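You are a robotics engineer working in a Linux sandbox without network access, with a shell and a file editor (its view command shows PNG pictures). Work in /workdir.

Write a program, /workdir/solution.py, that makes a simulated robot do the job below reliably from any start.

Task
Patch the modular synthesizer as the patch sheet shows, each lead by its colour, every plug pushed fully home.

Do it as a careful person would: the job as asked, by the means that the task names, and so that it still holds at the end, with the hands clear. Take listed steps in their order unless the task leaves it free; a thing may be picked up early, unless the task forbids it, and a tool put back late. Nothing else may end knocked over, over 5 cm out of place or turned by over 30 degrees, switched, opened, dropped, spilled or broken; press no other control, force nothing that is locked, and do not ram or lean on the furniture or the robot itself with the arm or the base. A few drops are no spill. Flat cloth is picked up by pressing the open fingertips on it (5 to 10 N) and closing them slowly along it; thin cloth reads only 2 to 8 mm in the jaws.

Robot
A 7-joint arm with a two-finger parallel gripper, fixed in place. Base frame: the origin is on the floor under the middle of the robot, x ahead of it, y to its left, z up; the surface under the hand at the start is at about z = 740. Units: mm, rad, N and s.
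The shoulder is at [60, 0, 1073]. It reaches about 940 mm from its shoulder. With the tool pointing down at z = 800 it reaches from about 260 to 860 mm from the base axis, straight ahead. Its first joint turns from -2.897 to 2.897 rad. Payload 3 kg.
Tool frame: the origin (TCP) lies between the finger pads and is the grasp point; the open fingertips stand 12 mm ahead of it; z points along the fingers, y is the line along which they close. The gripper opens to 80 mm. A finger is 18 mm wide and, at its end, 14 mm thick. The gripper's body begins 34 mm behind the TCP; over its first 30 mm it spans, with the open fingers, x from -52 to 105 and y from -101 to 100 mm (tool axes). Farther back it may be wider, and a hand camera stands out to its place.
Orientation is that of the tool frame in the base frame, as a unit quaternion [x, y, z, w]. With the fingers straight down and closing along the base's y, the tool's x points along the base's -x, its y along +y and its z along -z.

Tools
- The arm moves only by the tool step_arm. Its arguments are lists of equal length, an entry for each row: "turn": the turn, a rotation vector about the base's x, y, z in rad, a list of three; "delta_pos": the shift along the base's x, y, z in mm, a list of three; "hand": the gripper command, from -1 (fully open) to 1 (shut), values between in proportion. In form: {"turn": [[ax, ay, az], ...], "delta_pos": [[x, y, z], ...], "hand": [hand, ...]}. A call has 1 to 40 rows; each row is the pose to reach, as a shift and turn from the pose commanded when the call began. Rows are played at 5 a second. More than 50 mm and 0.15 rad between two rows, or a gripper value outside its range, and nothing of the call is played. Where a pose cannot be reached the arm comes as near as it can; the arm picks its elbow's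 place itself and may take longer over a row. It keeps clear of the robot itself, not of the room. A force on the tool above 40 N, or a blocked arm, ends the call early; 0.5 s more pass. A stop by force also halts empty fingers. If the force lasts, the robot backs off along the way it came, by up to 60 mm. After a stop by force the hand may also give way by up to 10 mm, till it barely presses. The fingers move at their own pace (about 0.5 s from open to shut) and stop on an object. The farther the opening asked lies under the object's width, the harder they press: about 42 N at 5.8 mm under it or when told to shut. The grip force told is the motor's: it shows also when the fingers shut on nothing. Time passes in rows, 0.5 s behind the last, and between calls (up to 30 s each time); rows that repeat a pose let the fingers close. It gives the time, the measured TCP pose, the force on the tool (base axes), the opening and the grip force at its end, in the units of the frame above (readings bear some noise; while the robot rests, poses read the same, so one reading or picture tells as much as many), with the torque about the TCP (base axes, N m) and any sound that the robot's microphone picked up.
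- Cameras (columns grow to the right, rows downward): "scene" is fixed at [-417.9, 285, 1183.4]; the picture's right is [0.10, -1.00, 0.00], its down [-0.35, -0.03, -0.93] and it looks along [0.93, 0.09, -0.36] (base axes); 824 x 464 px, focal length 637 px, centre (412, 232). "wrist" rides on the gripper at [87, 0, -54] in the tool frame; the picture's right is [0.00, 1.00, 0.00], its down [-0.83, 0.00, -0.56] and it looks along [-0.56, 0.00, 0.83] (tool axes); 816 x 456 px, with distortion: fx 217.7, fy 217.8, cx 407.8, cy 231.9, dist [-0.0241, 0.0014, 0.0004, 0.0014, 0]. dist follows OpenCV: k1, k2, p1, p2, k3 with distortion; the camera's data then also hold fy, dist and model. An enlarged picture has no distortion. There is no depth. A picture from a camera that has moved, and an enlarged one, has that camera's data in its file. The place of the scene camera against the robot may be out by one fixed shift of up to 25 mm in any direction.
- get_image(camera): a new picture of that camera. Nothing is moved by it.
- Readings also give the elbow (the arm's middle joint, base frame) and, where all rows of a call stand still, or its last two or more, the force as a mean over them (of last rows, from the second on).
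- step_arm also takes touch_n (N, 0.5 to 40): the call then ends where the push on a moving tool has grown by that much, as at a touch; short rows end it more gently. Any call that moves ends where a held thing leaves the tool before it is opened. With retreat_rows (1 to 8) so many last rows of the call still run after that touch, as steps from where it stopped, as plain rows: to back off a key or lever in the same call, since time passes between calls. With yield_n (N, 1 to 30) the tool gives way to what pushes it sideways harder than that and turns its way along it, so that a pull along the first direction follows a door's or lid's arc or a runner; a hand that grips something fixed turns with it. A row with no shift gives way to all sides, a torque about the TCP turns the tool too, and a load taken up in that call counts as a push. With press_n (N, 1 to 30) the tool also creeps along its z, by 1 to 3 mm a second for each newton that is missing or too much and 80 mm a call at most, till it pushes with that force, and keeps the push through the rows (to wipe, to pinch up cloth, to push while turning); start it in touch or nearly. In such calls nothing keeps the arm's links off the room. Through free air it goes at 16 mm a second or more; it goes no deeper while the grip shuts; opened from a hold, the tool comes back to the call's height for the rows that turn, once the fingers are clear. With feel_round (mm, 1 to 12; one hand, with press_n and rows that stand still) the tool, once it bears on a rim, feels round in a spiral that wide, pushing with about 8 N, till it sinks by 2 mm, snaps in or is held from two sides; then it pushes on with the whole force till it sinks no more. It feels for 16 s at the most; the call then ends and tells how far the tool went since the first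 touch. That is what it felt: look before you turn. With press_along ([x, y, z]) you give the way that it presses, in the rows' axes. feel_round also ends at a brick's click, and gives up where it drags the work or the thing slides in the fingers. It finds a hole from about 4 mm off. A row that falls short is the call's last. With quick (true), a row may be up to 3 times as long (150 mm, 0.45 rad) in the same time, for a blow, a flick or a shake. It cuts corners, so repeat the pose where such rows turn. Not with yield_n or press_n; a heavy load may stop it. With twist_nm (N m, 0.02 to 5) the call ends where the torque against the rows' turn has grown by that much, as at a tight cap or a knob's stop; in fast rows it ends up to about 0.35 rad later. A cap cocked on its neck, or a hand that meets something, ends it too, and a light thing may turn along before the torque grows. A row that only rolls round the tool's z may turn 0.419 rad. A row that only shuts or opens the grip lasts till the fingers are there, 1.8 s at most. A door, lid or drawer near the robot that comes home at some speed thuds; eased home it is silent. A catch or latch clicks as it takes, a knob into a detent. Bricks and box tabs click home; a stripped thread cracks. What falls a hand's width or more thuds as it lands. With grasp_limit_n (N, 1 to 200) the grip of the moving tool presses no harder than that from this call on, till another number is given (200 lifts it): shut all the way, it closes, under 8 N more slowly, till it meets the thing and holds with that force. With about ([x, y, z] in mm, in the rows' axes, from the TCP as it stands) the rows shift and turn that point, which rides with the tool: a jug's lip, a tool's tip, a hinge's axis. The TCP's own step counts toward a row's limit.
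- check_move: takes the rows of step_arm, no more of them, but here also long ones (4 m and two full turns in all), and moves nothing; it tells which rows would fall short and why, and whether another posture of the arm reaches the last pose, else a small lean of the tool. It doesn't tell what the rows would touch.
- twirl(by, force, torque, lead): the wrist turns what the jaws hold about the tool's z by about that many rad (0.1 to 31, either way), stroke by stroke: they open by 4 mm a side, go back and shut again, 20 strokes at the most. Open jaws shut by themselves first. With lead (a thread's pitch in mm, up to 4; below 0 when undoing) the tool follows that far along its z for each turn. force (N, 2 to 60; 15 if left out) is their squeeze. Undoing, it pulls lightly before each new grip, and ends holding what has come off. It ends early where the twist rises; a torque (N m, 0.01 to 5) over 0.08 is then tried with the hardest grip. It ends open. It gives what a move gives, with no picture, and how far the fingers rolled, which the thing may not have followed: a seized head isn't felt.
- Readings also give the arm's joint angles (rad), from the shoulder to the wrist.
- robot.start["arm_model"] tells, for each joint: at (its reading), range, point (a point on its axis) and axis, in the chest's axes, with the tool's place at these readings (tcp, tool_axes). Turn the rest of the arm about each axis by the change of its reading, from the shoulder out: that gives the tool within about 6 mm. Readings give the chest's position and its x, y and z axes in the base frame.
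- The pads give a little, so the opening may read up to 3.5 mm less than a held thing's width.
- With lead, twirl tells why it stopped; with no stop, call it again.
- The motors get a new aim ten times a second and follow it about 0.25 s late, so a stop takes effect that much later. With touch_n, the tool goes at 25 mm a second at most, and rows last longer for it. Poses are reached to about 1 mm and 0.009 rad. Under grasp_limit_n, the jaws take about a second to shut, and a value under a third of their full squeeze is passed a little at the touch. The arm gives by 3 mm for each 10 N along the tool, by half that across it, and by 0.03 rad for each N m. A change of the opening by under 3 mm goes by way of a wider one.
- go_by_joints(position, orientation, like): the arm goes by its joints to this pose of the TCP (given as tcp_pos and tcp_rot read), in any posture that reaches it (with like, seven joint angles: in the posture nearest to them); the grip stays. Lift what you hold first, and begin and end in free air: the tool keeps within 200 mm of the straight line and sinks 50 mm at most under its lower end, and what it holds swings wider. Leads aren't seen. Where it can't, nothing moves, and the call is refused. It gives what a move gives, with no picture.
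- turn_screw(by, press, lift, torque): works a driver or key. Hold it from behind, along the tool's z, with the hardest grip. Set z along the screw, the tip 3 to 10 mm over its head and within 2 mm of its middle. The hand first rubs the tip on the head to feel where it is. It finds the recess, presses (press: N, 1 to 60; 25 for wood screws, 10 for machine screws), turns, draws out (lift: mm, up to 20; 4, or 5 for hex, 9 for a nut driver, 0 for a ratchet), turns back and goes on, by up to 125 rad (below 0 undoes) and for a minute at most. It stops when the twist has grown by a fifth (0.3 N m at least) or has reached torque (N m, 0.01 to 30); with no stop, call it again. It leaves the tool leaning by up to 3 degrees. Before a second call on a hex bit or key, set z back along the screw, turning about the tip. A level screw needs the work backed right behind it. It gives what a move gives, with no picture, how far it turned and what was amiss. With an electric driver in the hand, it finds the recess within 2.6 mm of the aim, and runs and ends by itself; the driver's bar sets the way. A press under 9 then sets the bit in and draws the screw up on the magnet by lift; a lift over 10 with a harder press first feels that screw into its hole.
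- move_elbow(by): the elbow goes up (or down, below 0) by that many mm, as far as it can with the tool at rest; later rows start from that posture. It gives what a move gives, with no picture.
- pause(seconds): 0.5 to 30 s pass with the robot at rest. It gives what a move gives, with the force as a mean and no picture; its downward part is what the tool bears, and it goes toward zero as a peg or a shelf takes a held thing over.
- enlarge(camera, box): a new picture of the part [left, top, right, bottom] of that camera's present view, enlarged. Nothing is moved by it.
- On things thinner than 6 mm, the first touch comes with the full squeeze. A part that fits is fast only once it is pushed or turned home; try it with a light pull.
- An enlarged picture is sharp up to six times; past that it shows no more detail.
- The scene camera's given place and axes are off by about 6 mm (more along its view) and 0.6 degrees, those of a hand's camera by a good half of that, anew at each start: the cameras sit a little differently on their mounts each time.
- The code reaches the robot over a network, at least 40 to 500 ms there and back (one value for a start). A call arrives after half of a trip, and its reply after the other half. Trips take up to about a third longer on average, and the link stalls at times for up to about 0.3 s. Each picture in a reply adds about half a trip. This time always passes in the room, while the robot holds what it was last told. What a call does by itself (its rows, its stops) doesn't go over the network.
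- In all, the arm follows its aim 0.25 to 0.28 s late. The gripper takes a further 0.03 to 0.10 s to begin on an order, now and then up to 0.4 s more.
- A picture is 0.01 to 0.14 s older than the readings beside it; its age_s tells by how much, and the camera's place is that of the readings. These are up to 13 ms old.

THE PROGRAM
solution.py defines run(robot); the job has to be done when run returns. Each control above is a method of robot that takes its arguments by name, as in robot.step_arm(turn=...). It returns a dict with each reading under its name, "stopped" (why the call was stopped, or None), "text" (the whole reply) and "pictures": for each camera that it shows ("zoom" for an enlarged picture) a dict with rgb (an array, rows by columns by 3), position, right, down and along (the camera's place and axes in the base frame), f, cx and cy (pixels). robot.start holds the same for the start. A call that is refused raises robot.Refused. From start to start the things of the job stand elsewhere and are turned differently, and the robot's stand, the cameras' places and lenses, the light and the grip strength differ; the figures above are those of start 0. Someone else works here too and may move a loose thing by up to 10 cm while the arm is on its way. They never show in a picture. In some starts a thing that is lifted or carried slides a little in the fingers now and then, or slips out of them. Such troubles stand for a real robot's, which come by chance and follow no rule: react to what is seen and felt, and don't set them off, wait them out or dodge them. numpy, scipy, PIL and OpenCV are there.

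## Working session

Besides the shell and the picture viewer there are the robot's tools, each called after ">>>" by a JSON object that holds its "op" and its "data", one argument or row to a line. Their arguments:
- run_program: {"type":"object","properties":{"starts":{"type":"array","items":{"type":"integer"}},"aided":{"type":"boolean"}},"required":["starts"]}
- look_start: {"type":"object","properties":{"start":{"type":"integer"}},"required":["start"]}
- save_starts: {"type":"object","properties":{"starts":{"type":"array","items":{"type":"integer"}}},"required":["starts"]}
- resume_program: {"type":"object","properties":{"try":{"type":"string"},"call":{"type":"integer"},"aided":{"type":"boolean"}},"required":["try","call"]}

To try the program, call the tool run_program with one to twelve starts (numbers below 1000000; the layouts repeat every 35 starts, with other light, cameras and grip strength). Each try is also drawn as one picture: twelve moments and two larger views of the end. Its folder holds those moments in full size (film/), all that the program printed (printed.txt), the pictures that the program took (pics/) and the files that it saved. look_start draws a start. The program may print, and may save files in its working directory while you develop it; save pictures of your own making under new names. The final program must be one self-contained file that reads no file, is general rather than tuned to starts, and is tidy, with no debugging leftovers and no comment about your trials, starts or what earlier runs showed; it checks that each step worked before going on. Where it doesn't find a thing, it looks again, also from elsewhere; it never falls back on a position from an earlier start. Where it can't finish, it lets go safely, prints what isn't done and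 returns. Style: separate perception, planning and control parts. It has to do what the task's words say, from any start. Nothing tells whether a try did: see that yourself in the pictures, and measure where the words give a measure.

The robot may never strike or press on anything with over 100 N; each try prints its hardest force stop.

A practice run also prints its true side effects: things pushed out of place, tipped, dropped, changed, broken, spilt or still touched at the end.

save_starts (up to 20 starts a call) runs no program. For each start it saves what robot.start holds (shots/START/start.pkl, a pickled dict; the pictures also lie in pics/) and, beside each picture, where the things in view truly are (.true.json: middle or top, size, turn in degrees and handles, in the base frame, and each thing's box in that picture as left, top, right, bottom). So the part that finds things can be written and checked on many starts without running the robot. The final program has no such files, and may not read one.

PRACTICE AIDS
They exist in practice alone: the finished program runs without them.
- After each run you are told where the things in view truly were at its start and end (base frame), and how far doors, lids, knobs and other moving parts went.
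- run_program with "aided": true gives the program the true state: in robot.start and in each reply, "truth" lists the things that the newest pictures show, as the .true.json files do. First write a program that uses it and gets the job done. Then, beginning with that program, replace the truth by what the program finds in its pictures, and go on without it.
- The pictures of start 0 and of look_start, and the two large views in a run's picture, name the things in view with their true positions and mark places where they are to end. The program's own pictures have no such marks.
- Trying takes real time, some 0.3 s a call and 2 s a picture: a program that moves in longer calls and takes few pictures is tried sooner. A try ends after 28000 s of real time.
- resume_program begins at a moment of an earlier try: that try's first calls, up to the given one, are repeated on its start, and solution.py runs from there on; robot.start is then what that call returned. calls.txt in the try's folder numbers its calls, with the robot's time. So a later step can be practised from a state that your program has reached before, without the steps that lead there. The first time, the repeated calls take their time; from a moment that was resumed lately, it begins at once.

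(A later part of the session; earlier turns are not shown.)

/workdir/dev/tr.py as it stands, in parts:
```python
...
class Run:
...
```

```bash
cd /workdir; grep -v '^ *$' runs/015_start1/printed.txt | cut -c1-190
```

```text
#19 t21 calibrate -> [[434.4,236.1,791.2] [-0.,-2.,3.8,-0.,-0.,0.] 0.02]
#25 t35 look_for_plugs blue -> [[P[-333.9,4.5,-46.6][0.08,-1.0,-0.0]s0.87 P[-288.2,8.3,-46.6][0.08,-1.0,-0.0]s0.87] []]
#25 t35 plan_grasp -> None
#25 t35 plan_grasp -> G(c5.1,o44,roll3,pitch0,P[33.1,0.,10.][1.0,0,0.05])
#27 t42 plan_grasp -> G(c5.0,o44,roll3,pitch0,P[32.6,0.,10.7][1.0,0,0.06])
#30 t47 close_on -> EXC
blue lead: something is under the hand
#33 t52 overlook -> None
#37 t57 look_for_plugs blue -> [[P[-333.8,5.1,-46.6][0.09,-1.0,-0.0]s0.87 P[-288.1,8.9,-46.5][0.08,-1.0,0.0]s0.86] []]
#37 t57 plan_grasp -> None
#37 t57 plan_grasp -> G(c6.3,o44,roll3,pitch-10,P[32.5,0.,5.8][0.99,0,-0.13])
#39 t64 plan_grasp -> G(c6.4,o44,roll3,pitch-10,P[32.2,0.,6.1][0.99,0,-0.12])
#42 t69 close_on -> EXC
blue lead: something is under the hand
#45 t74 overlook -> None
#49 t79 look_for_plugs blue -> [[P[-333.7,5.2,-46.6][0.09,-1.0,-0.0]s0.87 P[-288.,9.,-46.6][0.08,-1.0,0.0]s0.86] []]
#49 t79 plan_grasp -> None
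#49 t79 plan_grasp -> G(c7.4,o29,roll5,pitch-10,P[33.6,0.,5.4][0.99,0,-0.15])
#51 t86 plan_grasp -> G(c7.5,o29,roll5,pitch-10,P[33.4,0.,5.4][0.99,0,-0.16])
#54 t90 close_on -> EXC
blue lead: something is under the hand
#57 t95 overlook -> None
#61 t101 look_for_plugs blue -> [[P[-333.8,4.9,-46.6][0.08,-1.0,-0.01]s0.90 P[-288.1,8.8,-46.5][0.08,-1.0,-0.0]s0.88] []]
#61 t101 plan_grasp -> None
#61 t101 plan_grasp -> G(c8.4,o33,roll3,pitch0,P[35.,0.,7.1][1.0,0,-0.03])
#63 t108 plan_grasp -> G(c8.4,o33,roll3,pitch0,P[34.9,0.,7.2][1.0,0,-0.03])
#66 t113 close_on -> EXC
blue lead: something is under the hand
#69 t118 overlook -> None
#73 t123 look_for_plugs blue -> [[P[-333.9,5.2,-46.6][0.08,-1.0,0.0]s0.88 P[-288.1,9.,-46.5][0.08,-1.0,0.0]s0.87] []]
#73 t123 plan_grasp -> None
#73 t123 plan_grasp -> G(c9.7,o44,roll0,pitch0,P[28.2,0.,6.5][1.0,0,-0.0])
#75 t130 plan_grasp -> G(c9.4,o48,roll-5,pitch0,P[31.9,0.,7.8][1.0,0,-0.08])
#79 t140 close_on -> None | held P[31.9,0.1,8.5][1.0,0,-0.08] gap 9.6 F [-0.2,0.5,0.]
#86 t154 stand_upright blue 0 -> None | held P[1.6,-0.5,44.6][0.09,0,1.0] gap 9.8 F [0.,-0.4,-0.2]
#91 t159 line_up blue 0 -> [-145.4,12.3,43.7] | held P[-0.9,-0.6,44.2][0.08,0,1.0]s0.80 gap 9.8 F [-0.2,0.8,-0.1]
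#93 t164 find_hole -> True | held P[-0.9,-0.6,44.2][0.08,0,1.0]s0.80 gap 9.8 F [-0.2,-0.7,7.]
#107 t187 look_for_plugs blue -> [[P[-357.1,-77.2,-46.5][-0.66,-0.75,0.0]s0.87] []]
#107 t187 plan_grasp -> G(c2.3,o37,roll0,pitch21,P[27.7,0.,20.9][0.93,0,0.37])
#109 t193 plan_grasp -> G(c2.5,o37,roll0,pitch12,P[30.8,0.,15.5][0.98,0,0.21])
#113 t202 close_on -> None | held P[30.6,0.,16.5][0.98,0,0.21] gap 9.7 F [-0.2,-0.4,0.5]
#120 t219 stand_upright blue 3 -> None | held P[-4.3,-0.7,47.5][0.09,0,1.0] gap 9.9 F [-0.5,0.3,-0.3]
#125 t224 line_up blue 3 -> [-81.,12.5,42.2] | held P[-6.,-0.7,42.2][-0.06,0,1.0]s0.85 gap 9.9 F [-0.6,-0.6,-0.4]
#127 t229 find_hole -> True | held P[-6.,-0.7,42.2][-0.06,0,1.0]s0.85 gap 9.9 F [-2.4,-3.3,10.2]
#135 t242 look_for_plugs red -> [[] []]
#139 t248 look_for_plugs red -> [[P[-278.,-143.4,-46.6][-0.03,-1.0,-0.0]s0.88 P[-232.3,-145.6,-46.6][-0.04,-1.0,-0.0]s0.87] []]
#139 t248 plan_grasp -> G(c0.0,o22,roll0,pitch0,P[37.5,0.,6.6][1.0,0,0.0])
#139 t248 plan_grasp -> G(c0.0,o22,roll0,pitch0,P[37.5,0.,6.6][1.0,0,0.0])
#141 t253 plan_grasp -> G(c0.0,o22,roll0,pitch0,P[37.5,0.,6.6][1.0,0,0.0])
#145 t260 close_on -> None | held P[37.5,0.,9.2][1.0,0,0.0] gap 9.7 F [0.6,-0.2,0.6]
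#152 t275 stand_upright red 5 -> None | held P[2.7,-0.5,40.7][0.09,0,1.0] gap 10.1 F [-1.2,0.4,-0.1]
#157 t280 line_up red 5 -> [-88.4,-43.8,34.8] | held P[-0.5,-0.7,35.2][-0.13,0,0.99]s0.80 gap 10.1 F [0.4,-0.8,0.4]
#159 t285 find_hole -> True | held P[-0.5,-0.7,35.2][-0.13,0,0.99]s0.80 gap 10.1 F [-2.3,-2.3,9.6]
#173 t308 look_for_plugs red -> [[P[-217.5,-138.,-46.8][-0.34,-0.94,-0.02]s0.87] []]
#173 t308 plan_grasp -> G(c0.0,o22,roll0,pitch0,P[37.3,0.,7.][1.0,0,0.02])
#175 t312 plan_grasp -> G(c0.0,o22,roll0,pitch0,P[37.4,0.,6.7][1.0,0,0.01])
#179 t319 close_on -> None | held P[37.4,0.,8.][1.0,0,0.01] gap 9.8 F [-0.1,0.5,-0.1]
#186 t335 stand_upright red 6 -> None | held P[3.3,-0.5,39.9][0.09,0,1.0] gap 10.3 F [-0.5,0.,-0.4]
#191 t341 line_up red 6 -> [-18.5,14.9,37.6] | held P[-0.9,-0.5,38.3][-0.09,0,1.0]s0.83 gap 10.3 F [0.5,0.5,-0.1]
#193 t345 find_hole -> True | held P[-0.9,-0.5,38.3][-0.09,0,1.0]s0.83 gap 10.3 F [-4.6,0.9,9.4]
#201 t357 look_for_plugs green -> [[P[-202.2,-157.4,-43.1][-0.99,-0.14,0.02]s0.87] []]
#201 t357 plan_grasp -> G(c0.3,o22,roll9,pitch0,P[37.3,0.,7.][1.0,0,-0.02])
green lead: the arm was stopped: a pose is out of reach
#205 t366 overlook -> None
#209 t373 look_for_plugs green -> [[P[-201.9,-156.2,-46.6][-0.99,-0.14,-0.0]s0.90] []]
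#209 t373 plan_grasp -> G(c0.8,o37,roll0,pitch0,P[35.5,0.,6.6][1.0,0,0.0])
#211 t378 plan_grasp -> G(c0.8,o37,roll0,pitch0,P[35.4,0.,6.7][1.0,0,0.0])
#215 t386 close_on -> None | held P[35.4,0.,7.7][1.0,0,0.0] gap 9.9 F [0.3,0.8,-0.5]
#222 t403 stand_upright green 1 -> None | held P[3.1,-0.8,43.2][0.09,0,1.0] gap 10.2 F [0.7,0.6,-0.9]
#227 t408 line_up green 1 -> [-121.3,-15.6,37.] | held P[1.1,-0.6,37.4][-0.11,0,0.99]s0.88 gap 10.2 F [0.1,0.7,1.]
#229 t412 find_hole -> True | held P[1.1,-0.6,37.4][-0.11,0,0.99]s0.88 gap 10.2 F [-3.9,0.6,8.7]
#243 t435 look_for_plugs green -> [[P[2.6,-77.6,-44.4][0.99,0.09,0.06]s0.74] []]
#243 t435 plan_grasp -> None
#249 t446 plan_laying 1 -> P[-296.1,-106.9,-46.5][-0.78,-0.62,0.0]
#254 t458 unplug 1 -> None | held P[0.,0.,41.][0,0,1.0] gap 9.6 F [-0.4,0.,-0.3]
#259 t484 lay_out green 1 -> None | held P[0.,0.,41.][0,0,1.0] gap 9.6 F [0.7,-1.,-0.6]
#264 t489 line_up green 1 -> [-111.8,-15.7,42.7] | held P[-2.1,-0.7,42.9][0.06,0,1.0]s0.71 gap 9.6 F [0.,-0.3,-0.1]
#266 t494 find_hole -> True | held P[-2.1,-0.7,42.9][0.06,0,1.0]s0.71 gap 9.6 F [-1.7,2.8,5.2]
#274 t508 look_for_plugs green -> [[P[-258.3,-138.7,-46.2][-0.99,-0.15,-0.0]s0.92] []]
#274 t508 plan_grasp -> G(c0.2,o29,roll0,pitch0,P[36.5,0.,6.5][1.0,0,0.0])
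#276 t512 plan_grasp -> G(c0.2,o29,roll0,pitch0,P[36.5,0.,6.6][1.0,0,0.0])
#280 t520 close_on -> None | held P[36.5,0.,7.6][1.0,0,0.0] gap 9.7 F [-0.1,0.1,-0.5]
#287 t537 stand_upright green 9 -> None | held P[4.,-1.,41.8][0.09,0,1.0] gap 9.9 F [0.2,-0.5,-0.6]
#292 t543 line_up green 9 -> [45.8,12.6,38.5] | held P[2.9,-0.6,38.9][0.02,0,1.0]s0.92 gap 9.9 F [0.5,0.2,-0.4]
#294 t547 find_hole -> True | held P[2.9,-0.6,38.9][0.02,0,1.0]s0.92 gap 9.9 F [-2.7,1.5,7.2]
#302 t560 look_for_plugs orange -> [[P[225.1,-12.3,-46.6][0.16,-0.99,-0.0]s0.82 P[270.4,-5.,-46.6][0.16,-0.99,-0.0]s0.79] []]
#302 t560 plan_grasp -> G(c2.9,o29,roll9,pitch0,P[32.9,0.,9.7][1.0,0,-0.04])
#302 t560 plan_grasp -> G(c1.1,o22,roll7,pitch0,P[35.4,0.,9.6][1.0,0,0.0])
#304 t566 plan_grasp -> G(c1.1,o22,roll7,pitch0,P[35.4,0.,9.6][1.0,0,-0.0])
#308 t574 close_on -> None | held P[35.4,-0.1,10.8][1.0,0,-0.0] gap 9.8 F [0.,-0.1,-0.8]
#315 t590 stand_upright orange 12 -> None | held P[2.7,-0.5,44.7][0.09,0,1.0] gap 9.9 F [0.3,0.4,-0.4]
#320 t595 line_up orange 12 -> [112.4,13.2,43.6] | held P[2.3,-0.7,43.7][0.1,0,1.0]s0.78 gap 9.9 F [-0.4,0.7,0.]
#322 t600 find_hole -> True | held P[2.3,-0.7,43.7][0.1,0,1.0]s0.78 gap 9.9 F [-3.,-2.5,10.7]
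orange lead: the arm was stopped: a pose is out of reach
#334 t618 overlook -> None
orange lead: the arm was stopped: a pose is out of reach
#338 t622 overlook -> None
orange lead: the arm was stopped: a pose is out of reach
#342 t627 overlook -> None
orange lead: the arm was stopped: a pose is out of reach
#346 t632 overlook -> None
orange lead: the arm was stopped: a pose is out of reach
#350 t637 overlook -> None
orange lead: the arm was stopped: a pose is out of reach
#354 t642 overlook -> None
orange lead: the arm was stopped: a pose is out of reach
#358 t647 overlook -> None
#362 t654 look_for_plugs purple -> [[P[357.2,-5.2,-46.5][-0.43,-0.9,-0.02]s0.75 P[316.,15.1,-46.9][-0.43,-0.9,-0.03]s0.71] []]
#362 t654 plan_grasp -> G(c0.0,o22,roll0,pitch0,P[37.3,0.,7.2][1.0,0,0.02])
#362 t654 plan_grasp -> G(c0.0,o22,roll0,pitch0,P[37.1,0.,7.5][1.0,0,0.03])
#364 t659 plan_grasp -> G(c0.0,o22,roll0,pitch0,P[37.5,0.,6.6][1.0,0,0.0])
#368 t666 close_on -> None | held P[37.5,0.,7.6][1.0,0,0.0] gap 9.6 F [0.,-0.2,-0.6]
#375 t680 stand_upright purple 13 -> None | held P[3.6,-0.7,40.6][0.09,0,1.0] gap 10.0 F [-0.5,0.3,0.]
#380 t685 line_up purple 13 -> [151.3,-15.7,38.5] | held P[4.2,-0.7,38.4][0.03,0,1.0]s0.81 gap 10.0 F [-0.4,-0.1,0.5]
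#382 t690 find_hole -> True | held P[4.2,-0.7,38.4][0.03,0,1.0]s0.81 gap 10.0 F [-1.5,1.1,9.6]
purple lead: the arm was stopped: a pose is out of reach
#393 t707 overlook -> EXC
purple lead: the arm was stopped: a pose is out of reach
#396 t712 overlook -> EXC
purple lead: the arm was stopped: a pose is out of reach
#399 t716 overlook -> EXC
purple lead: the arm was stopped: a pose is out of reach
#402 t720 overlook -> EXC
purple lead: the arm was stopped: a pose is out of reach
#406 t725 overlook -> None
purple lead: the arm was stopped: a pose is out of reach
#409 t730 overlook -> EXC
purple lead: the arm was stopped: a pose is out of reach
#413 t735 overlook -> None
#414 t737 inspect -> EXC
Not done: the arm was stopped: a pose is out of reach.
real time 1096 s, calls 416
RESULT 8 t 738.8
```

```bash
cd /workdir; grep -v '^ *$' runs/015_start2/printed.txt | cut -c1-170 | grep -v plan_grasp
```

```text
#19 t22 calibrate -> [[535.9,380.7,791.1] [0.2,-3.2,-4.,0.,-0.,-0.] 0.03]
#25 t36 look_for_plugs blue -> [[P[-341.,-135.6,-46.6][0.45,-0.89,-0.0]s0.85 P[-300.,-115.2,-46.6][0.44,-0.9,0.0]s0.85] []]
#31 t48 close_on -> None | held P[37.5,0.,7.9][1.0,0,0.0] gap 9.5 F [0.2,-0.6,-0.1]
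#38 t62 stand_upright blue 0 -> None | held P[3.5,0.5,42.9][0.09,0,1.0] gap 10.1 F [0.8,-0.6,-0.3]
#43 t67 line_up blue 0 -> [-151.7,11.7,42.2] | held P[1.9,0.3,42.7][0.01,0,1.0]s0.84 gap 10.1 F [-0.3,0.1,0.4]
#45 t71 find_hole -> True | held P[1.9,0.3,42.7][0.01,0,1.0]s0.84 gap 10.1 F [-1.4,-2.7,7.2]
#59 t95 look_for_plugs blue -> [[P[-304.4,-95.6,-46.6][-0.22,-0.97,0.0]s0.84] []]
#65 t106 close_on -> None | held P[37.1,-0.1,9.1][1.0,0,-0.0] gap 9.3 F [-0.4,-0.3,-0.5]
#72 t122 stand_upright blue 3 -> None | held P[3.3,0.3,42.9][0.09,0,1.0] gap 9.8 F [0.9,0.3,0.5]
#77 t127 line_up blue 3 -> [-83.7,11.7,41.5] | held P[0.5,0.2,42.1][0.03,0,1.0]s0.80 gap 9.8 F [-0.3,0.2,0.]
#79 t132 find_hole -> True | held P[0.5,0.2,42.1][0.03,0,1.0]s0.80 gap 9.8 F [-1.9,-0.1,8.6]
#87 t145 look_for_plugs red -> [[P[-206.2,-39.9,-46.6][0.14,-0.99,0.0]s0.85 P[-251.8,-46.3,-46.6][0.14,-0.99,-0.0]s0.85] []]
#93 t158 close_on -> None | held P[34.6,0.2,11.4][1.0,0,0.0] gap 9.5 F [1.,-0.6,-0.1]
#100 t173 stand_upright red 5 -> None | held P[1.6,1.,44.6][0.09,0,1.0] gap 9.7 F [0.2,-0.6,-0.3]
#105 t178 line_up red 5 -> [-79.1,-44.3,43.7] | held P[0.3,0.3,44.3][0.13,0,0.99]s0.84 gap 9.7 F [-1.2,-0.5,-0.5]
#107 t182 find_hole -> True | held P[0.3,0.3,44.3][0.13,0,0.99]s0.84 gap 9.7 F [-3.9,-2.9,8.9]
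#121 t206 look_for_plugs red -> [[P[-187.1,-34.,-45.3][-0.04,-0.98,-0.18]s0.47] []]
#127 t218 plan_laying 5 -> P[-296.1,-106.9,-46.5][-0.78,-0.62,0.0]
#132 t230 unplug 5 -> None | held P[0.,0.,41.][0,0,1.0] gap 10.0 F [0.,0.5,-0.3]
#137 t255 lay_out red 5 -> None | held P[0.,0.,41.][0,0,1.0] gap 10.0 F [-0.5,-0.1,0.3]
#142 t259 line_up red 5 -> [-81.8,-42.,40.] | held P[-2.2,-0.,40.7][0.03,-0.01,1.0]s0.78 gap 10.0 F [-0.1,0.3,0.4]
#144 t264 find_hole -> True | held P[-2.2,-0.,40.7][0.03,-0.01,1.0]s0.78 gap 10.0 F [1.2,-4.,7.5]
#152 t280 look_for_plugs red -> [[P[-294.6,-132.9,-46.5][-1.0,-0.05,0.0]s0.86] []]
#158 t292 close_on -> None | held P[36.5,0.,7.4][1.0,0,-0.0] gap 9.3 F [-0.3,-0.1,0.1]
#165 t310 stand_upright red 6 -> None | held P[2.6,0.5,39.][0.09,0,1.0] gap 10.1 F [0.7,0.2,-1.3]
#170 t316 line_up red 6 -> [-17.,11.7,37.2] | held P[1.,0.1,37.3][0.04,0,1.0]s0.90 gap 10.1 F [0.8,-0.9,0.]
#172 t321 find_hole -> True | held P[1.,0.1,37.3][0.04,0,1.0]s0.90 gap 10.1 F [1.5,1.6,4.]
#180 t335 look_for_plugs green -> [[P[-174.1,-195.,-46.6][-0.98,-0.17,0.0]s0.85] []]
#186 t345 close_on -> None | held P[37.5,0.,7.5][1.0,0,-0.0] gap 9.5 F [-0.3,1.,-0.3]
#193 t363 stand_upright green 1 -> None | held P[3.,0.3,39.8][0.09,0,1.0] gap 10.0 F [-1.5,0.1,-0.1]
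#198 t368 line_up green 1 -> [-117.,-16.,40.8] | held P[2.6,0.2,40.8][0.05,0,1.0]s0.92 gap 10.0 F [0.4,-0.7,0.2]
#200 t373 find_hole -> True | held P[2.6,0.2,40.8][0.05,0,1.0]s0.92 gap 10.0 F [-4.,-2.,7.5]
#214 t397 look_for_plugs green -> [[P[-8.8,-86.9,-45.3][1.0,-0.04,0.03]s0.74] []]
#220 t408 plan_laying 1 -> P[-296.1,-106.9,-46.5][-0.78,-0.62,0.0]
#225 t422 unplug 1 -> None | held P[0.,0.,41.][0,0,1.0] gap 9.1 F [-0.3,0.9,-0.5]
#230 t449 lay_out green 1 -> None | held P[0.,0.,41.][0,0,1.0] gap 9.1 F [0.6,-0.4,-0.2]
#235 t454 line_up green 1 -> [-111.7,-16.3,42.9] | held P[-2.7,0.3,43.4][0.04,0,1.0]s0.72 gap 9.1 F [0.,0.2,-0.7]
#237 t458 find_hole -> True | held P[-2.7,0.3,43.4][0.04,0,1.0]s0.72 gap 9.1 F [-1.1,0.,7.]
#245 t473 look_for_plugs green -> [[P[-272.2,-144.4,-46.6][-1.0,-0.09,0.0]s0.87] []]
#251 t486 close_on -> None | held P[36.3,0.,7.6][1.0,0,0.02] gap 10.1 F [0.4,-0.1,-0.6]
#258 t503 stand_upright green 9 -> None | held P[2.8,0.5,40.1][0.09,0,1.0] gap 9.9 F [0.,-0.4,-0.1]
#263 t509 line_up green 9 -> [48.5,11.7,37.5] | held P[3.,0.3,37.7][0.1,0,1.0]s0.93 gap 9.9 F [0.4,0.,-0.2]
#265 t514 find_hole -> True | held P[3.,0.3,37.7][0.1,0,1.0]s0.93 gap 9.9 F [-3.5,-2.2,7.4]
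#273 t531 look_for_plugs orange -> [[P[221.1,-43.4,-46.6][0.3,-0.96,-0.0]s0.84 P[265.1,-29.9,-46.6][0.3,-0.95,0.0]s0.84] []]
#279 t549 close_on -> None | held P[34.6,-0.2,11.5][1.0,0,-0.0] gap 9.9 F [-0.3,-0.4,-1.]
#286 t566 stand_upright orange 12 -> None | held P[1.9,0.2,44.3][0.09,0,1.0] gap 9.3 F [0.5,0.5,0.3]
#291 t572 line_up orange 12 -> [119.6,13.1,43.1] | held P[2.5,0.3,43.8][0.18,0,0.98]s0.70 gap 9.3 F [0.3,-0.3,-0.5]
#293 t577 find_hole -> True | held P[2.5,0.3,43.8][0.18,0,0.98]s0.70 gap 9.3 F [-4.4,-1.5,7.3]
#307 t601 look_for_plugs orange -> [[P[-46.,16.3,5.5][-0.55,-0.84,0.0]s0.68] []]
#313 t614 plan_laying 12 -> P[296.1,-106.9,-46.5][0.78,-0.62,0.0]
#318 t626 unplug 12 -> None | held P[0.,0.,41.][0,0,1.0] gap 9.7 F [1.,-0.2,0.]
#323 t651 lay_out orange 12 -> None | held P[0.,0.,41.][0,0,1.0] gap 9.1 F [0.2,-0.2,-0.5]
#328 t656 line_up orange 12 -> [117.6,9.9,39.2] | held P[0.3,0.2,39.5][-0.05,0,1.0]s0.52 gap 9.1 F [0.4,-1.,-0.6]
#330 t660 find_hole -> True | held P[0.3,0.2,39.5][-0.05,0,1.0]s0.52 gap 9.1 F [0.1,0.7,10.7]
#338 t677 look_for_plugs orange -> [[P[365.9,-86.8,-46.][0.99,-0.12,0.01]s0.88] []]
#344 t688 close_on -> None | held P[37.5,0.,7.][1.0,0,-0.02] gap 9.6 F [-0.1,-0.5,0.1]
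#351 t704 stand_upright orange 8 -> None | held P[3.7,0.2,43.4][0.09,0,1.0] gap 10.0 F [-0.1,0.1,0.]
#356 t709 line_up orange 8 -> [-17.9,-46.8,40.2] | held P[0.7,0.3,39.9][-0.02,0,1.0]s0.84 gap 10.0 F [0.3,0.8,-0.2]
#360 t717 find_hole -> True | held P[0.7,0.3,39.9][-0.02,0,1.0]s0.84 gap 10.0 F [3.6,-1.,7.2]
#368 t734 look_for_plugs purple -> [[P[362.,-71.6,-46.5][0.6,-0.8,0.0]s0.57 P[398.9,-44.6,-46.6][0.59,-0.81,0.0]s0.56] []]
#374 t747 close_on -> None | held P[37.5,0.,7.8][1.0,0,0.0] gap 9.6 F [-0.3,0.3,-0.3]
#381 t764 stand_upright purple 13 -> None | held P[3.8,0.2,43.3][0.09,0,1.0] gap 9.8 F [-0.2,-0.4,0.2]
#386 t771 line_up purple 13 -> [141.4,-16.,40.5] | held P[2.8,0.3,41.2][-0.08,0,1.0]s0.78 gap 9.8 F [0.3,-0.5,-0.3]
#388 t776 find_hole -> True | held P[2.8,0.3,41.2][-0.08,0,1.0]s0.78 gap 9.8 F [-3.1,-1.2,8.5]
#402 t798 look_for_plugs purple -> [[P[-14.7,-37.6,-0.1][0.19,-0.9,-0.4]s0.83] []]
#408 t812 close_on -> None | held P[30.,0.,21.][0.91,0,0.4] gap 9.9 F [0.3,-0.4,0.9]
#415 t830 stand_upright purple 11 -> None | held P[1.3,0.2,40.][0.09,0,1.0] gap 10.4 F [0.1,-0.6,1.1]
#420 t835 line_up purple 11 -> [47.5,-47.8,35.3] | held P[-1.1,0.3,35.7][-0.1,0,1.0]s0.81 gap 10.4 F [1.4,-0.1,-0.4]
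#422 t839 find_hole -> True | held P[-1.1,0.3,35.7][-0.1,0,1.0]s0.81 gap 10.4 F [-2.6,-4.6,7.8]
#436 t867 inspect -> {}
The patch is done.
real time 1510 s, calls 438
RESULT 10 t 870.2
```

```bash
cd /workdir/dev; cat tr.py calls.py; python3 - <<'E'
from tr import *
r=Run('015_start1')
for i,(n,k,o,dt) in enumerate(r.L):
    if 'out of reach' in o.get('text','') or (o.get('stopped') and 'touch' not in str(o['stopped'])):
        print(i,n,o.get('stopped'),o['tcp_pos'],o['joint angles'],[l[:260] for l in o['text'].split('\n') if 'reach' in l or 'force' in l.lower() and 'contact' not in l and 'finger' not in l], 'rows',len(k.get('turn',[])))
E
```

```text
import sys,pickle; sys.path.insert(0,'/workdir/dev'); sys.path.insert(0,'/workdir')
import numpy as np, cv2, lib
from lib import *
from util import save,draw_plug
from scipy.spatial.transform import Rotation as Ro
def back(v):
    if isinstance(v,tuple):
        if v[0]=='Plug': return Plug(*v[1:])
        if v[0]=='Pose': return Pose(*v[1:])
        if v[0]=='Grasp': return Grasp(back(v[1]),v[2],back(v[3]),v[4],v[5])
        return v
    if isinstance(v,list): return [back(x) for x in v]
    return v
class Run:
    def __init__(s,name):
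        s.name=name
        s.L=pickle.load(open(f'/workdir/runs/{name}/log.pkl','rb')); s.T=[{k:back(v) for k,v in t.items()} for t in pickle.load(open(f'/workdir/runs/{name}/trace.pkl','rb'))]
        s.mount=s.T[-1]['mount']; s.gains=s.T[-1]['gains']; s.panel=[t['panel'] for t in s.T if t['panel']][0]
        v=s.view(0,'wrist'); p=s.pose(0); s.in_tool=Pose(p.into(v.stated.p),p.R.T@v.stated.R)
    def pose(s,i): o=s.L[i][2]; return Pose(np.array(o['tcp_pos']),Ro.from_quat(o['tcp_rot']).as_matrix())
    def view(s,i,cam=None):
        P=s.L[i][2]['pictures']; p=dict(P[cam or ('zoom' if 'zoom' in P else 'wrist')]); p['rgb']=cv2.imdecode(p['rgb'],1); v=View(p,s.mount); v.idx=i; return v
    def tool(s,v): return Pose.placing(s.in_tool.p,v.stated.p,v.stated.R@s.in_tool.R.T)
    def colour_at(s,i):
        c=[t['args'][0] for t in s.T if t['name'] in ('find_plugs','look_for_plugs') and t['n0']<=i]; return c[-1]
def f(a,n=1): return '('+','.join(('%.'+str(n)+'f')%x for x in a)+')'
def tile(ims,n):
    ims=list(ims)
    while len(ims)%n: ims.append(ims[0]*0)
    return np.vstack([np.hstack(ims[i:i+n]) for i in range(0,len(ims),n)])
def label(im,t): cv2.putText(im,t,(5,16),0,.5,(255,255,0),1,cv2.LINE_AA); return im
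def true_held(r,i,colour):
    """truth of the held plug in the tool frame around call i (centre, dip from tilt)"""
    idx=[j for j in range(i-1,i+2) if j<len(r.L) and 'tcp_pos' in r.L[j][2]]
    j=idx[0]; pose=r.pose(j)
    c=[t for t in r.L[j][2]['truth'] if t['name']==colour+' patch plug']
    t=min(c,key=lambda t:np.linalg.norm(t['centre']-pose.p))
    cen=pose.into(t['centre'])
    dips=np.radians(np.arange(-60,150,.25)); ax=np.c_[np.cos(dips),0*dips,np.sin(dips)]
    tilt=np.degrees(np.arccos(-(ax@pose.R.T)[:,2]))
    e=np.abs(tilt-t['tilt']); cand=[k for k in range(1,len(e)-1) if e[k]<=e[k-1] and e[k]<e[k+1] and e[k]<3]
    return cen,[float(np.degrees(dips[k])) for k in cand]
def plot(series,xs,W=900,H=110,marks=()):
    im=np.full((H,W,3),255,np.uint8)
    X=lambda x:(np.asarray(x)-xs[0])/(xs[-1]-xs[0])*(W-1)
    for m in range(int(np.ceil(xs[0])),int(xs[-1])+1):
        cv2.line(im,(int(X(m)),0),(int(X(m)),H if m%5==0 else 5),(200,200,200) if m not in marks else (0,200,0),1)
    for m in marks: cv2.line(im,(int(X(m)),0),(int(X(m)),H),(0,200,0),1)
    for y,c in zip(series,[(0,0,0),(255,0,0),(0,0,255)]):
        y=np.asarray(y); y=(y-y.min())/(np.ptp(y)+1e-9)
        cv2.polylines(im,[np.c_[X(xs),(1-y)*(H-6)+3].astype(np.int32)],False,c,1,cv2.LINE_AA)
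    return im
def steady_truth(r,i,colour):
    """averages the in-hand truth over the calls around i in which the plug is held hard"""
    def ok(j): return 0<=j<len(r.L) and ('tcp_pos' not in r.L[j][2] or (r.L[j][2]['finger_force']>0.8*max(o.get('finger_force',0) for _,_,o,_ in r.L) and 'press_n' not in r.L[j][1] and r.L[j][1].get('touch_n',0)<12))
    a=b=i
    if not ok(i-1): a=b=i-1
    while ok(a-1): a-=1
    while ok(b+1): b+=1
    cs=[];dips=np.radians(np.arange(-30,130,.25)); ax=np.c_[np.cos(dips),0*dips,np.sin(dips)]; err=0
    for j in range(a,b+1):
        if 'tcp_pos' not in r.L[j][2]: continue
        pose=r.pose(j); t=min([t for t in r.L[j][2]['truth'] if t['name']==colour+' patch plug'],key=lambda t:np.linalg.norm(t['centre']-pose.p))
        cs.append(pose.into(t['centre'])); err=err+np.minimum((np.degrees(np.arccos(np.clip(-(ax@pose.R.T)[:,2],-1,1)))-t['tilt'])**2,30)
    err=err+0.004*np.abs(np.degrees(dips)-75); d=dips[np.argmin(err)]; a=np.array([np.cos(d),0,np.sin(d)])
    return Plug(np.mean(cs,0)+25*a,a)
import sys,pickle; sys.path.insert(0,'/workdir/dev'); sys.path.insert(0,'/workdir')
import numpy as np
from scipy.spatial.transform import Rotation as Ro
run=sys.argv[1]
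L=pickle.load(open(f'/workdir/runs/{run}/log.pkl','rb')); T=pickle.load(open(f'/workdir/runs/{run}/trace.pkl','rb'))
P=[t['panel'] for t in T if t['panel']][0]; p0,R0=P[1],P[2]
def f(a,n=1): return '('+','.join(('%.'+str(n)+'f')%x for x in a)+')'
skip=('time','tcp_pos','tcp_rot','contact_force','moment','finger_gap','finger_force','joint angles','elbow','chest position','chest axes',"joints allow a turn about the tool's z of",'mean force')
short={'grasp_limit_n':'lim','touch_n':'touch'}
for rng in sys.argv[2:]:
  a,b=map(int,rng.split('-'))
  for i in range(a,min(b+1,len(L))):
    n,k,o,dt=L[i]
    if 'tcp_pos' not in o: print(i,n); continue
    Rw=Ro.from_quat(o['tcp_rot']).as_matrix(); R=R0.T@Rw
    opts=' '.join(f"{short.get(x,x)}={np.round(v,1)}" for x,v in k.items() if x not in('turn','delta_pos','hand','camera','box'))
    extra=[l[:34].replace('the force on the','') for l in o['text'].split('\n') if l.split(':')[0] not in skip]
    s=f"{i} t{o['time']:.0f}"
    if n=='step_arm': s+=f" r{len(k['hand'])} d{f(np.array(k['delta_pos'][-1])@R0,0)} h{k['hand'][-1]:.2f}"
    else: s+=' '+n
    s+=f" {opts} -> {f((np.array(o['tcp_pos'])-p0)@R0)} y{np.degrees(np.arctan2(R[1,0],R[0,0])):.0f} z{f(np.degrees(R[:2,2]),0)} F{f(np.array(o['contact_force'])@R0,0)} g{o['finger_gap']}/{o['finger_force']:.0f} {' '.join(extra)}"
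    s+=' '+' '.join(f"|{t['name'][0]}{f((np.array(t['centre'])-o['tcp_pos'])@Rw)}t{t['tilt']} z{t['centre'][2]:.0f}" for t in o.get('truth',[]) if 'plug' in t['name'] and np.linalg.norm(np.array(t['centre'])-o['tcp_pos'])<32)
    print(s)
  print()
29 step_arm stopped in row 7: the force on the tool changed by as much as was asked; the commanded pose now lies on the row's line, as far along as the tool got [273.5, 483.3, 757.9] [0.935, 0.562, 0.187, 2.238, -0.141, 0.38, -0.356] ["stopped in row 7: the force on the tool changed by as much as was asked; the commanded pose now lies on the row's line, as far along as the tool got"] rows 8
41 step_arm stopped in row 7: the force on the tool changed by as much as was asked; the commanded pose now lies on the row's line, as far along as the tool got [273.0, 482.1, 758.9] [0.813, 0.565, 0.281, 2.337, -0.117, 0.134, -0.422] ["stopped in row 7: the force on the tool changed by as much as was asked; the commanded pose now lies on the row's line, as far along as the tool got"] rows 8
53 step_arm stopped in row 4: the force on the tool changed by as much as was asked; the commanded pose now lies on the row's line, as far along as the tool got [274.8, 482.2, 764.7] [0.766, 0.562, 0.279, 2.344, -0.476, 0.094, 0.405] ["stopped in row 4: the force on the tool changed by as much as was asked; the commanded pose now lies on the row's line, as far along as the tool got"] rows 8
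65 step_arm stopped in row 7: the force on the tool changed by as much as was asked; the commanded pose now lies on the row's line, as far along as the tool got [276.7, 482.6, 757.0] [0.658, 0.611, 0.403, 2.246, -0.595, 0.34, 1.283] ["stopped in row 7: the force on the tool changed by as much as was asked; the commanded pose now lies on the row's line, as far along as the tool got"] rows 8
77 step_arm stopped in row 7: the force on the tool changed by as much as was asked; the commanded pose now lies on the row's line, as far along as the tool got [271.0, 482.8, 755.2] [0.686, 0.613, 0.405, 2.222, -0.815, 0.419, 0.195] ["stopped in row 7: the force on the tool changed by as much as was asked; the commanded pose now lies on the row's line, as far along as the tool got"] rows 8
94 step_arm stopped in row 6: the force on the tool changed by as much as was asked; the commanded pose now lies on the row's line, as far along as the tool got [348.5, 353.9, 821.0] [0.445, 0.269, 0.396, 2.55, -0.044, 0.33, -1.414] ["stopped in row 6: the force on the tool changed by as much as was asked; the commanded pose now lies on the row's line, as far along as the tool got"] rows 9
111 step_arm stopped in row 8: the force on the tool changed by as much as was asked; the commanded pose now lies on the row's line, as far along as the tool got [174.9, 453.1, 753.9] [0.857, 0.511, 0.394, 2.482, 0.12, 0.148, 1.618] ["stopped in row 8: the force on the tool changed by as much as was asked; the commanded pose now lies on the row's line, as far along as the tool got"] rows 8
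128 step_arm stopped in row 5: the force on the tool changed by as much as was asked; the commanded pose now lies on the row's line, as far along as the tool got [391.0, 305.2, 819.6] [0.651, 0.243, 0.08, 2.55, -0.236, 0.361, -1.339] ["stopped in row 5: the force on the tool changed by as much as was asked; the commanded pose now lies on the row's line, as far along as the tool got"] rows 9
143 step_arm stopped in row 7: the force on the tool passed its limit at 40 N (the readings are from after the stop); the commanded pose is now the measured one [173.7, 374.2, 753.9] [1.044, 0.384, 0.124, 2.67, -0.48, 0.101, 0.955] ['stopped in row 7: the force on the tool passed its limit at 40 N (the readings are from after the stop); the commanded pose is now the measured one'] rows 8
160 step_arm stopped in row 6: the force on the tool changed by as much as was asked; the commanded pose now lies on the row's line, as far along as the tool got [343.6, 274.1, 811.5] [0.817, 0.169, -0.068, 2.709, -0.438, 0.291, -1.124] ["stopped in row 6: the force on the tool changed by as much as was asked; the commanded pose now lies on the row's line, as far along as the tool got"] rows 9
177 step_arm stopped in row 7: the force on the tool changed by as much as was asked; the commanded pose now lies on the row's line, as far along as the tool got [223.6, 322.0, 752.6] [0.935, 0.354, 0.049, 2.756, -0.494, 0.035, 1.1] ["stopped in row 7: the force on the tool changed by as much as was asked; the commanded pose now lies on the row's line, as far along as the tool got"] rows 8
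194 step_arm stopped in row 6: the force on the tool changed by as much as was asked; the commanded pose now lies on the row's line, as far along as the tool got [433.8, 260.3, 814.2] [0.649, 0.279, -0.037, 2.487, -0.051, 0.454, -0.325] ["stopped in row 6: the force on the tool changed by as much as was asked; the commanded pose now lies on the row's line, as far along as the tool got"] rows 9
202 step_arm None [211.1, 259.0, 927.2] [0.316, -0.902, 1.042, 3.032, 1.061, 0.819, 1.089] ["out of reach, approached as far as the arm can: row 9 (row 9: the arm would meet the robot's body; short by 18.0 mm and 0.0 rad)"] rows 14
213 step_arm stopped in row 8: the force on the tool changed by as much as was asked; the commanded pose now lies on the row's line, as far along as the tool got [211.1, 264.3, 752.2] [1.082, 0.309, -0.119, 2.929, -0.344, -0.101, 1.51] ["stopped in row 8: the force on the tool changed by as much as was asked; the commanded pose now lies on the row's line, as far along as the tool got"] rows 8
230 step_arm stopped in row 5: the force on the tool changed by as much as was asked; the commanded pose now lies on the row's line, as far along as the tool got [343.3, 317.6, 813.7] [1.262, 0.234, -0.379, 2.623, -0.056, 0.323, -1.339] ["stopped in row 5: the force on the tool changed by as much as was asked; the commanded pose now lies on the row's line, as far along as the tool got"] rows 9
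267 step_arm stopped in row 5: the force on the tool changed by as much as was asked; the commanded pose now lies on the row's line, as far along as the tool got [348.9, 310.7, 818.5] [1.267, 0.218, -0.387, 2.627, 0.45, 0.333, -1.829] ["stopped in row 5: the force on the tool changed by as much as was asked; the commanded pose now lies on the row's line, as far along as the tool got"] rows 9
278 step_arm stopped in row 8: the force on the tool changed by as much as was asked; the commanded pose now lies on the row's line, as far along as the tool got [188.6, 316.7, 752.3] [1.173, 0.332, -0.019, 2.834, -0.136, -0.024, 1.738] ["stopped in row 8: the force on the tool changed by as much as was asked; the commanded pose now lies on the row's line, as far along as the tool got"] rows 8
295 step_arm stopped in row 6: the force on the tool changed by as much as was asked; the commanded pose now lies on the row's line, as far along as the tool got [473.8, 210.1, 815.3] [1.353, 0.424, -0.789, 2.461, 0.738, 0.49, -2.347] ["stopped in row 6: the force on the tool changed by as much as was asked; the commanded pose now lies on the row's line, as far along as the tool got"] rows 9
306 step_arm stopped in row 8: the force on the tool changed by as much as was asked; the commanded pose now lies on the row's line, as far along as the tool got [631.7, 55.1, 755.4] [0.81, 0.864, -0.74, 1.953, 0.953, 0.824, -1.412] ["stopped in row 8: the force on the tool changed by as much as was asked; the commanded pose now lies on the row's line, as far along as the tool got"] rows 8
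323 step_arm stopped in row 4: the force on the tool changed by as much as was asked; the commanded pose now lies on the row's line, as far along as the tool got [518.3, 160.6, 821.0] [1.682, 0.963, -1.23, 2.33, 1.183, 0.876, 0.998] ["stopped in row 4: the force on the tool changed by as much as was asked; the commanded pose now lies on the row's line, as far along as the tool got"] rows 9
331 step_arm None [329.5, 250.7, 989.9] [2.857, 0.819, -2.101, 2.693, 0.789, 1.091, -0.562] ["out of reach, approached as far as the arm can: row 4 (row 4: the arm would meet the robot's body; short by 10.0 mm and 0.0 rad)"] rows 8
335 step_arm None [329.5, 250.9, 991.3] [2.857, 0.82, -2.105, 2.69, 0.782, 1.101, -0.565] ["out of reach, approached as far as the arm can: row 2 (row 2: the arm would meet the robot's body; short by 24.0 mm and 0.0 rad)"] rows 6
339 step_arm None [329.2, 249.8, 992.4] [2.859, 0.824, -2.11, 2.691, 0.78, 1.105, -0.567] ["out of reach, approached as far as the arm can: row 2 (row 2: the arm would meet the robot's body; short by 35.0 mm and 0.0 rad)"] rows 5
343 step_arm None [328.1, 251.3, 991.3] [2.857, 0.817, -2.107, 2.688, 0.782, 1.108, -0.565] ["out of reach, approached as far as the arm can: row 2 (row 2: the arm would meet the robot's body; short by 22.0 mm and 0.0 rad)"] rows 6
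347 step_arm None [328.1, 251.3, 991.3] [2.857, 0.817, -2.107, 2.688, 0.782, 1.108, -0.565] ["out of reach, approached as far as the arm can: row 2 (row 2: the arm would meet the robot's body; short by 35.0 mm and 0.0 rad)"] rows 5
351 step_arm None [328.1, 251.3, 991.3] [2.857, 0.817, -2.107, 2.688, 0.782, 1.108, -0.565] ["out of reach, approached as far as the arm can: row 2 (row 2: the arm would meet the robot's body; short by 34.0 mm and 0.0 rad)"] rows 5
355 step_arm None [328.1, 251.3, 991.3] [2.857, 0.817, -2.107, 2.688, 0.782, 1.108, -0.565] ["out of reach, approached as far as the arm can: row 2 (row 2: the arm would meet the robot's body; short by 34.0 mm and 0.0 rad)"] rows 5
366 step_arm stopped in row 8: the force on the tool changed by as much as was asked; the commanded pose now lies on the row's line, as far along as the tool got [701.0, -27.6, 752.3] [0.702, 1.056, -0.831, 1.733, 1.025, 0.857, -0.885] ["stopped in row 8: the force on the tool changed by as much as was asked; the commanded pose now lies on the row's line, as far along as the tool got"] rows 8
383 step_arm stopped in row 4: the force on the tool changed by as much as was asked; the commanded pose now lies on the row's line, as far along as the tool got [522.1, 111.1, 815.6] [1.536, 0.845, -1.18, 2.381, 1.222, 0.798, 0.3] ["stopped in row 4: the force on the tool changed by as much as was asked; the commanded pose now lies on the row's line, as far along as the tool got"] rows 9
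391 step_arm None [326.9, 256.6, 989.5] [2.859, 0.813, -2.093, 2.684, 0.791, 1.1, -0.557] ["out of reach, approached as far as the arm can: row 4 (row 4: the arm would meet the robot's body; short by 5.0 mm and 0.0 rad)"] rows 8
393 step_arm None [326.8, 256.5, 989.9] [2.861, 0.813, -2.096, 2.684, 0.791, 1.101, -0.559] ["out of reach, approached as far as the arm can: row 2 (row 2: the arm would meet the robot's body; short by 3.0 mm and 0.0 rad)"] rows 4
394 step_arm None [326.8, 256.5, 989.9] [2.861, 0.813, -2.096, 2.684, 0.791, 1.101, -0.559] ["out of reach, approached as far as the arm can: row 2 (row 2: the arm would meet the robot's body; short by 32.0 mm and 0.0 rad)"] rows 5
396 step_arm None [326.9, 256.5, 989.9] [2.861, 0.813, -2.096, 2.684, 0.791, 1.101, -0.559] ["out of reach, approached as far as the arm can: row 2 (row 2: the arm would meet the robot's body; short by 3.0 mm and 0.0 rad)"] rows 4
397 step_arm None [326.8, 256.5, 989.9] [2.861, 0.813, -2.096, 2.684, 0.791, 1.101, -0.559] ["out of reach, approached as far as the arm can: row 2 (row 2: the arm would meet the robot's body; short by 31.0 mm and 0.0 rad)"] rows 5
399 step_arm None [326.8, 256.5, 989.9] [2.861, 0.813, -2.096, 2.684, 0.791, 1.101, -0.559] ["out of reach, approached as far as the arm can: row 3 (row 3: the arm would meet the robot's body; short by 3.0 mm and 0.0 rad)"] rows 4
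400 step_arm None [326.8, 256.5, 989.9] [2.861, 0.813, -2.096, 2.684, 0.791, 1.101, -0.559] ["out of reach, approached as far as the arm can: row 2 (row 2: the arm would meet the robot's body; short by 31.0 mm and 0.0 rad)"] rows 5
402 step_arm None [326.8, 256.5, 989.9] [2.861, 0.813, -2.096, 2.684, 0.791, 1.101, -0.559] ['mean force: [-0.08, 0.02, -0.37]', "out of reach, approached as far as the arm can: row 4 (row 4: the arm would meet the robot's body; short by 3.0 mm and 0.0 rad)"] rows 4
403 step_arm None [326.9, 256.5, 989.9] [2.861, 0.813, -2.096, 2.684, 0.791, 1.101, -0.559] ["out of reach, approached as far as the arm can: row 2 (row 2: the arm would meet the robot's body; short by 32.0 mm and 0.0 rad)"] rows 5
407 step_arm None [326.9, 256.5, 989.9] [2.861, 0.813, -2.096, 2.684, 0.791, 1.101, -0.559] ["out of reach, approached as far as the arm can: row 2 (row 2: the arm would meet the robot's body; short by 33.0 mm and 0.0 rad)"] rows 5
409 step_arm None [326.9, 256.5, 989.9] [2.861, 0.813, -2.096, 2.684, 0.791, 1.101, -0.559] ["out of reach, approached as far as the arm can: row 3 (row 3: the arm would meet the robot's body; short by 3.0 mm and 0.0 rad)"] rows 4
410 step_arm None [326.9, 256.5, 989.9] [2.861, 0.813, -2.096, 2.684, 0.791, 1.101, -0.559] ["out of reach, approached as far as the arm can: row 2 (row 2: the arm would meet the robot's body; short by 32.0 mm and 0.0 rad)"] rows 5
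414 step_arm None [326.9, 256.5, 989.9] [2.861, 0.813, -2.096, 2.684, 0.791, 1.101, -0.559] ["out of reach, approached as far as the arm can: row 2 (row 2: the arm would meet the robot's body; short by 27.0 mm and 0.0 rad)"] rows 5
415 step_arm None [326.9, 256.5, 989.9] [2.861, 0.813, -2.096, 2.684, 0.791, 1.101, -0.559] ["out of reach, approached as far as the arm can: row 2 (row 2: the arm would meet the robot's body; short by 29.0 mm and 0.0 rad)"] rows 7
```

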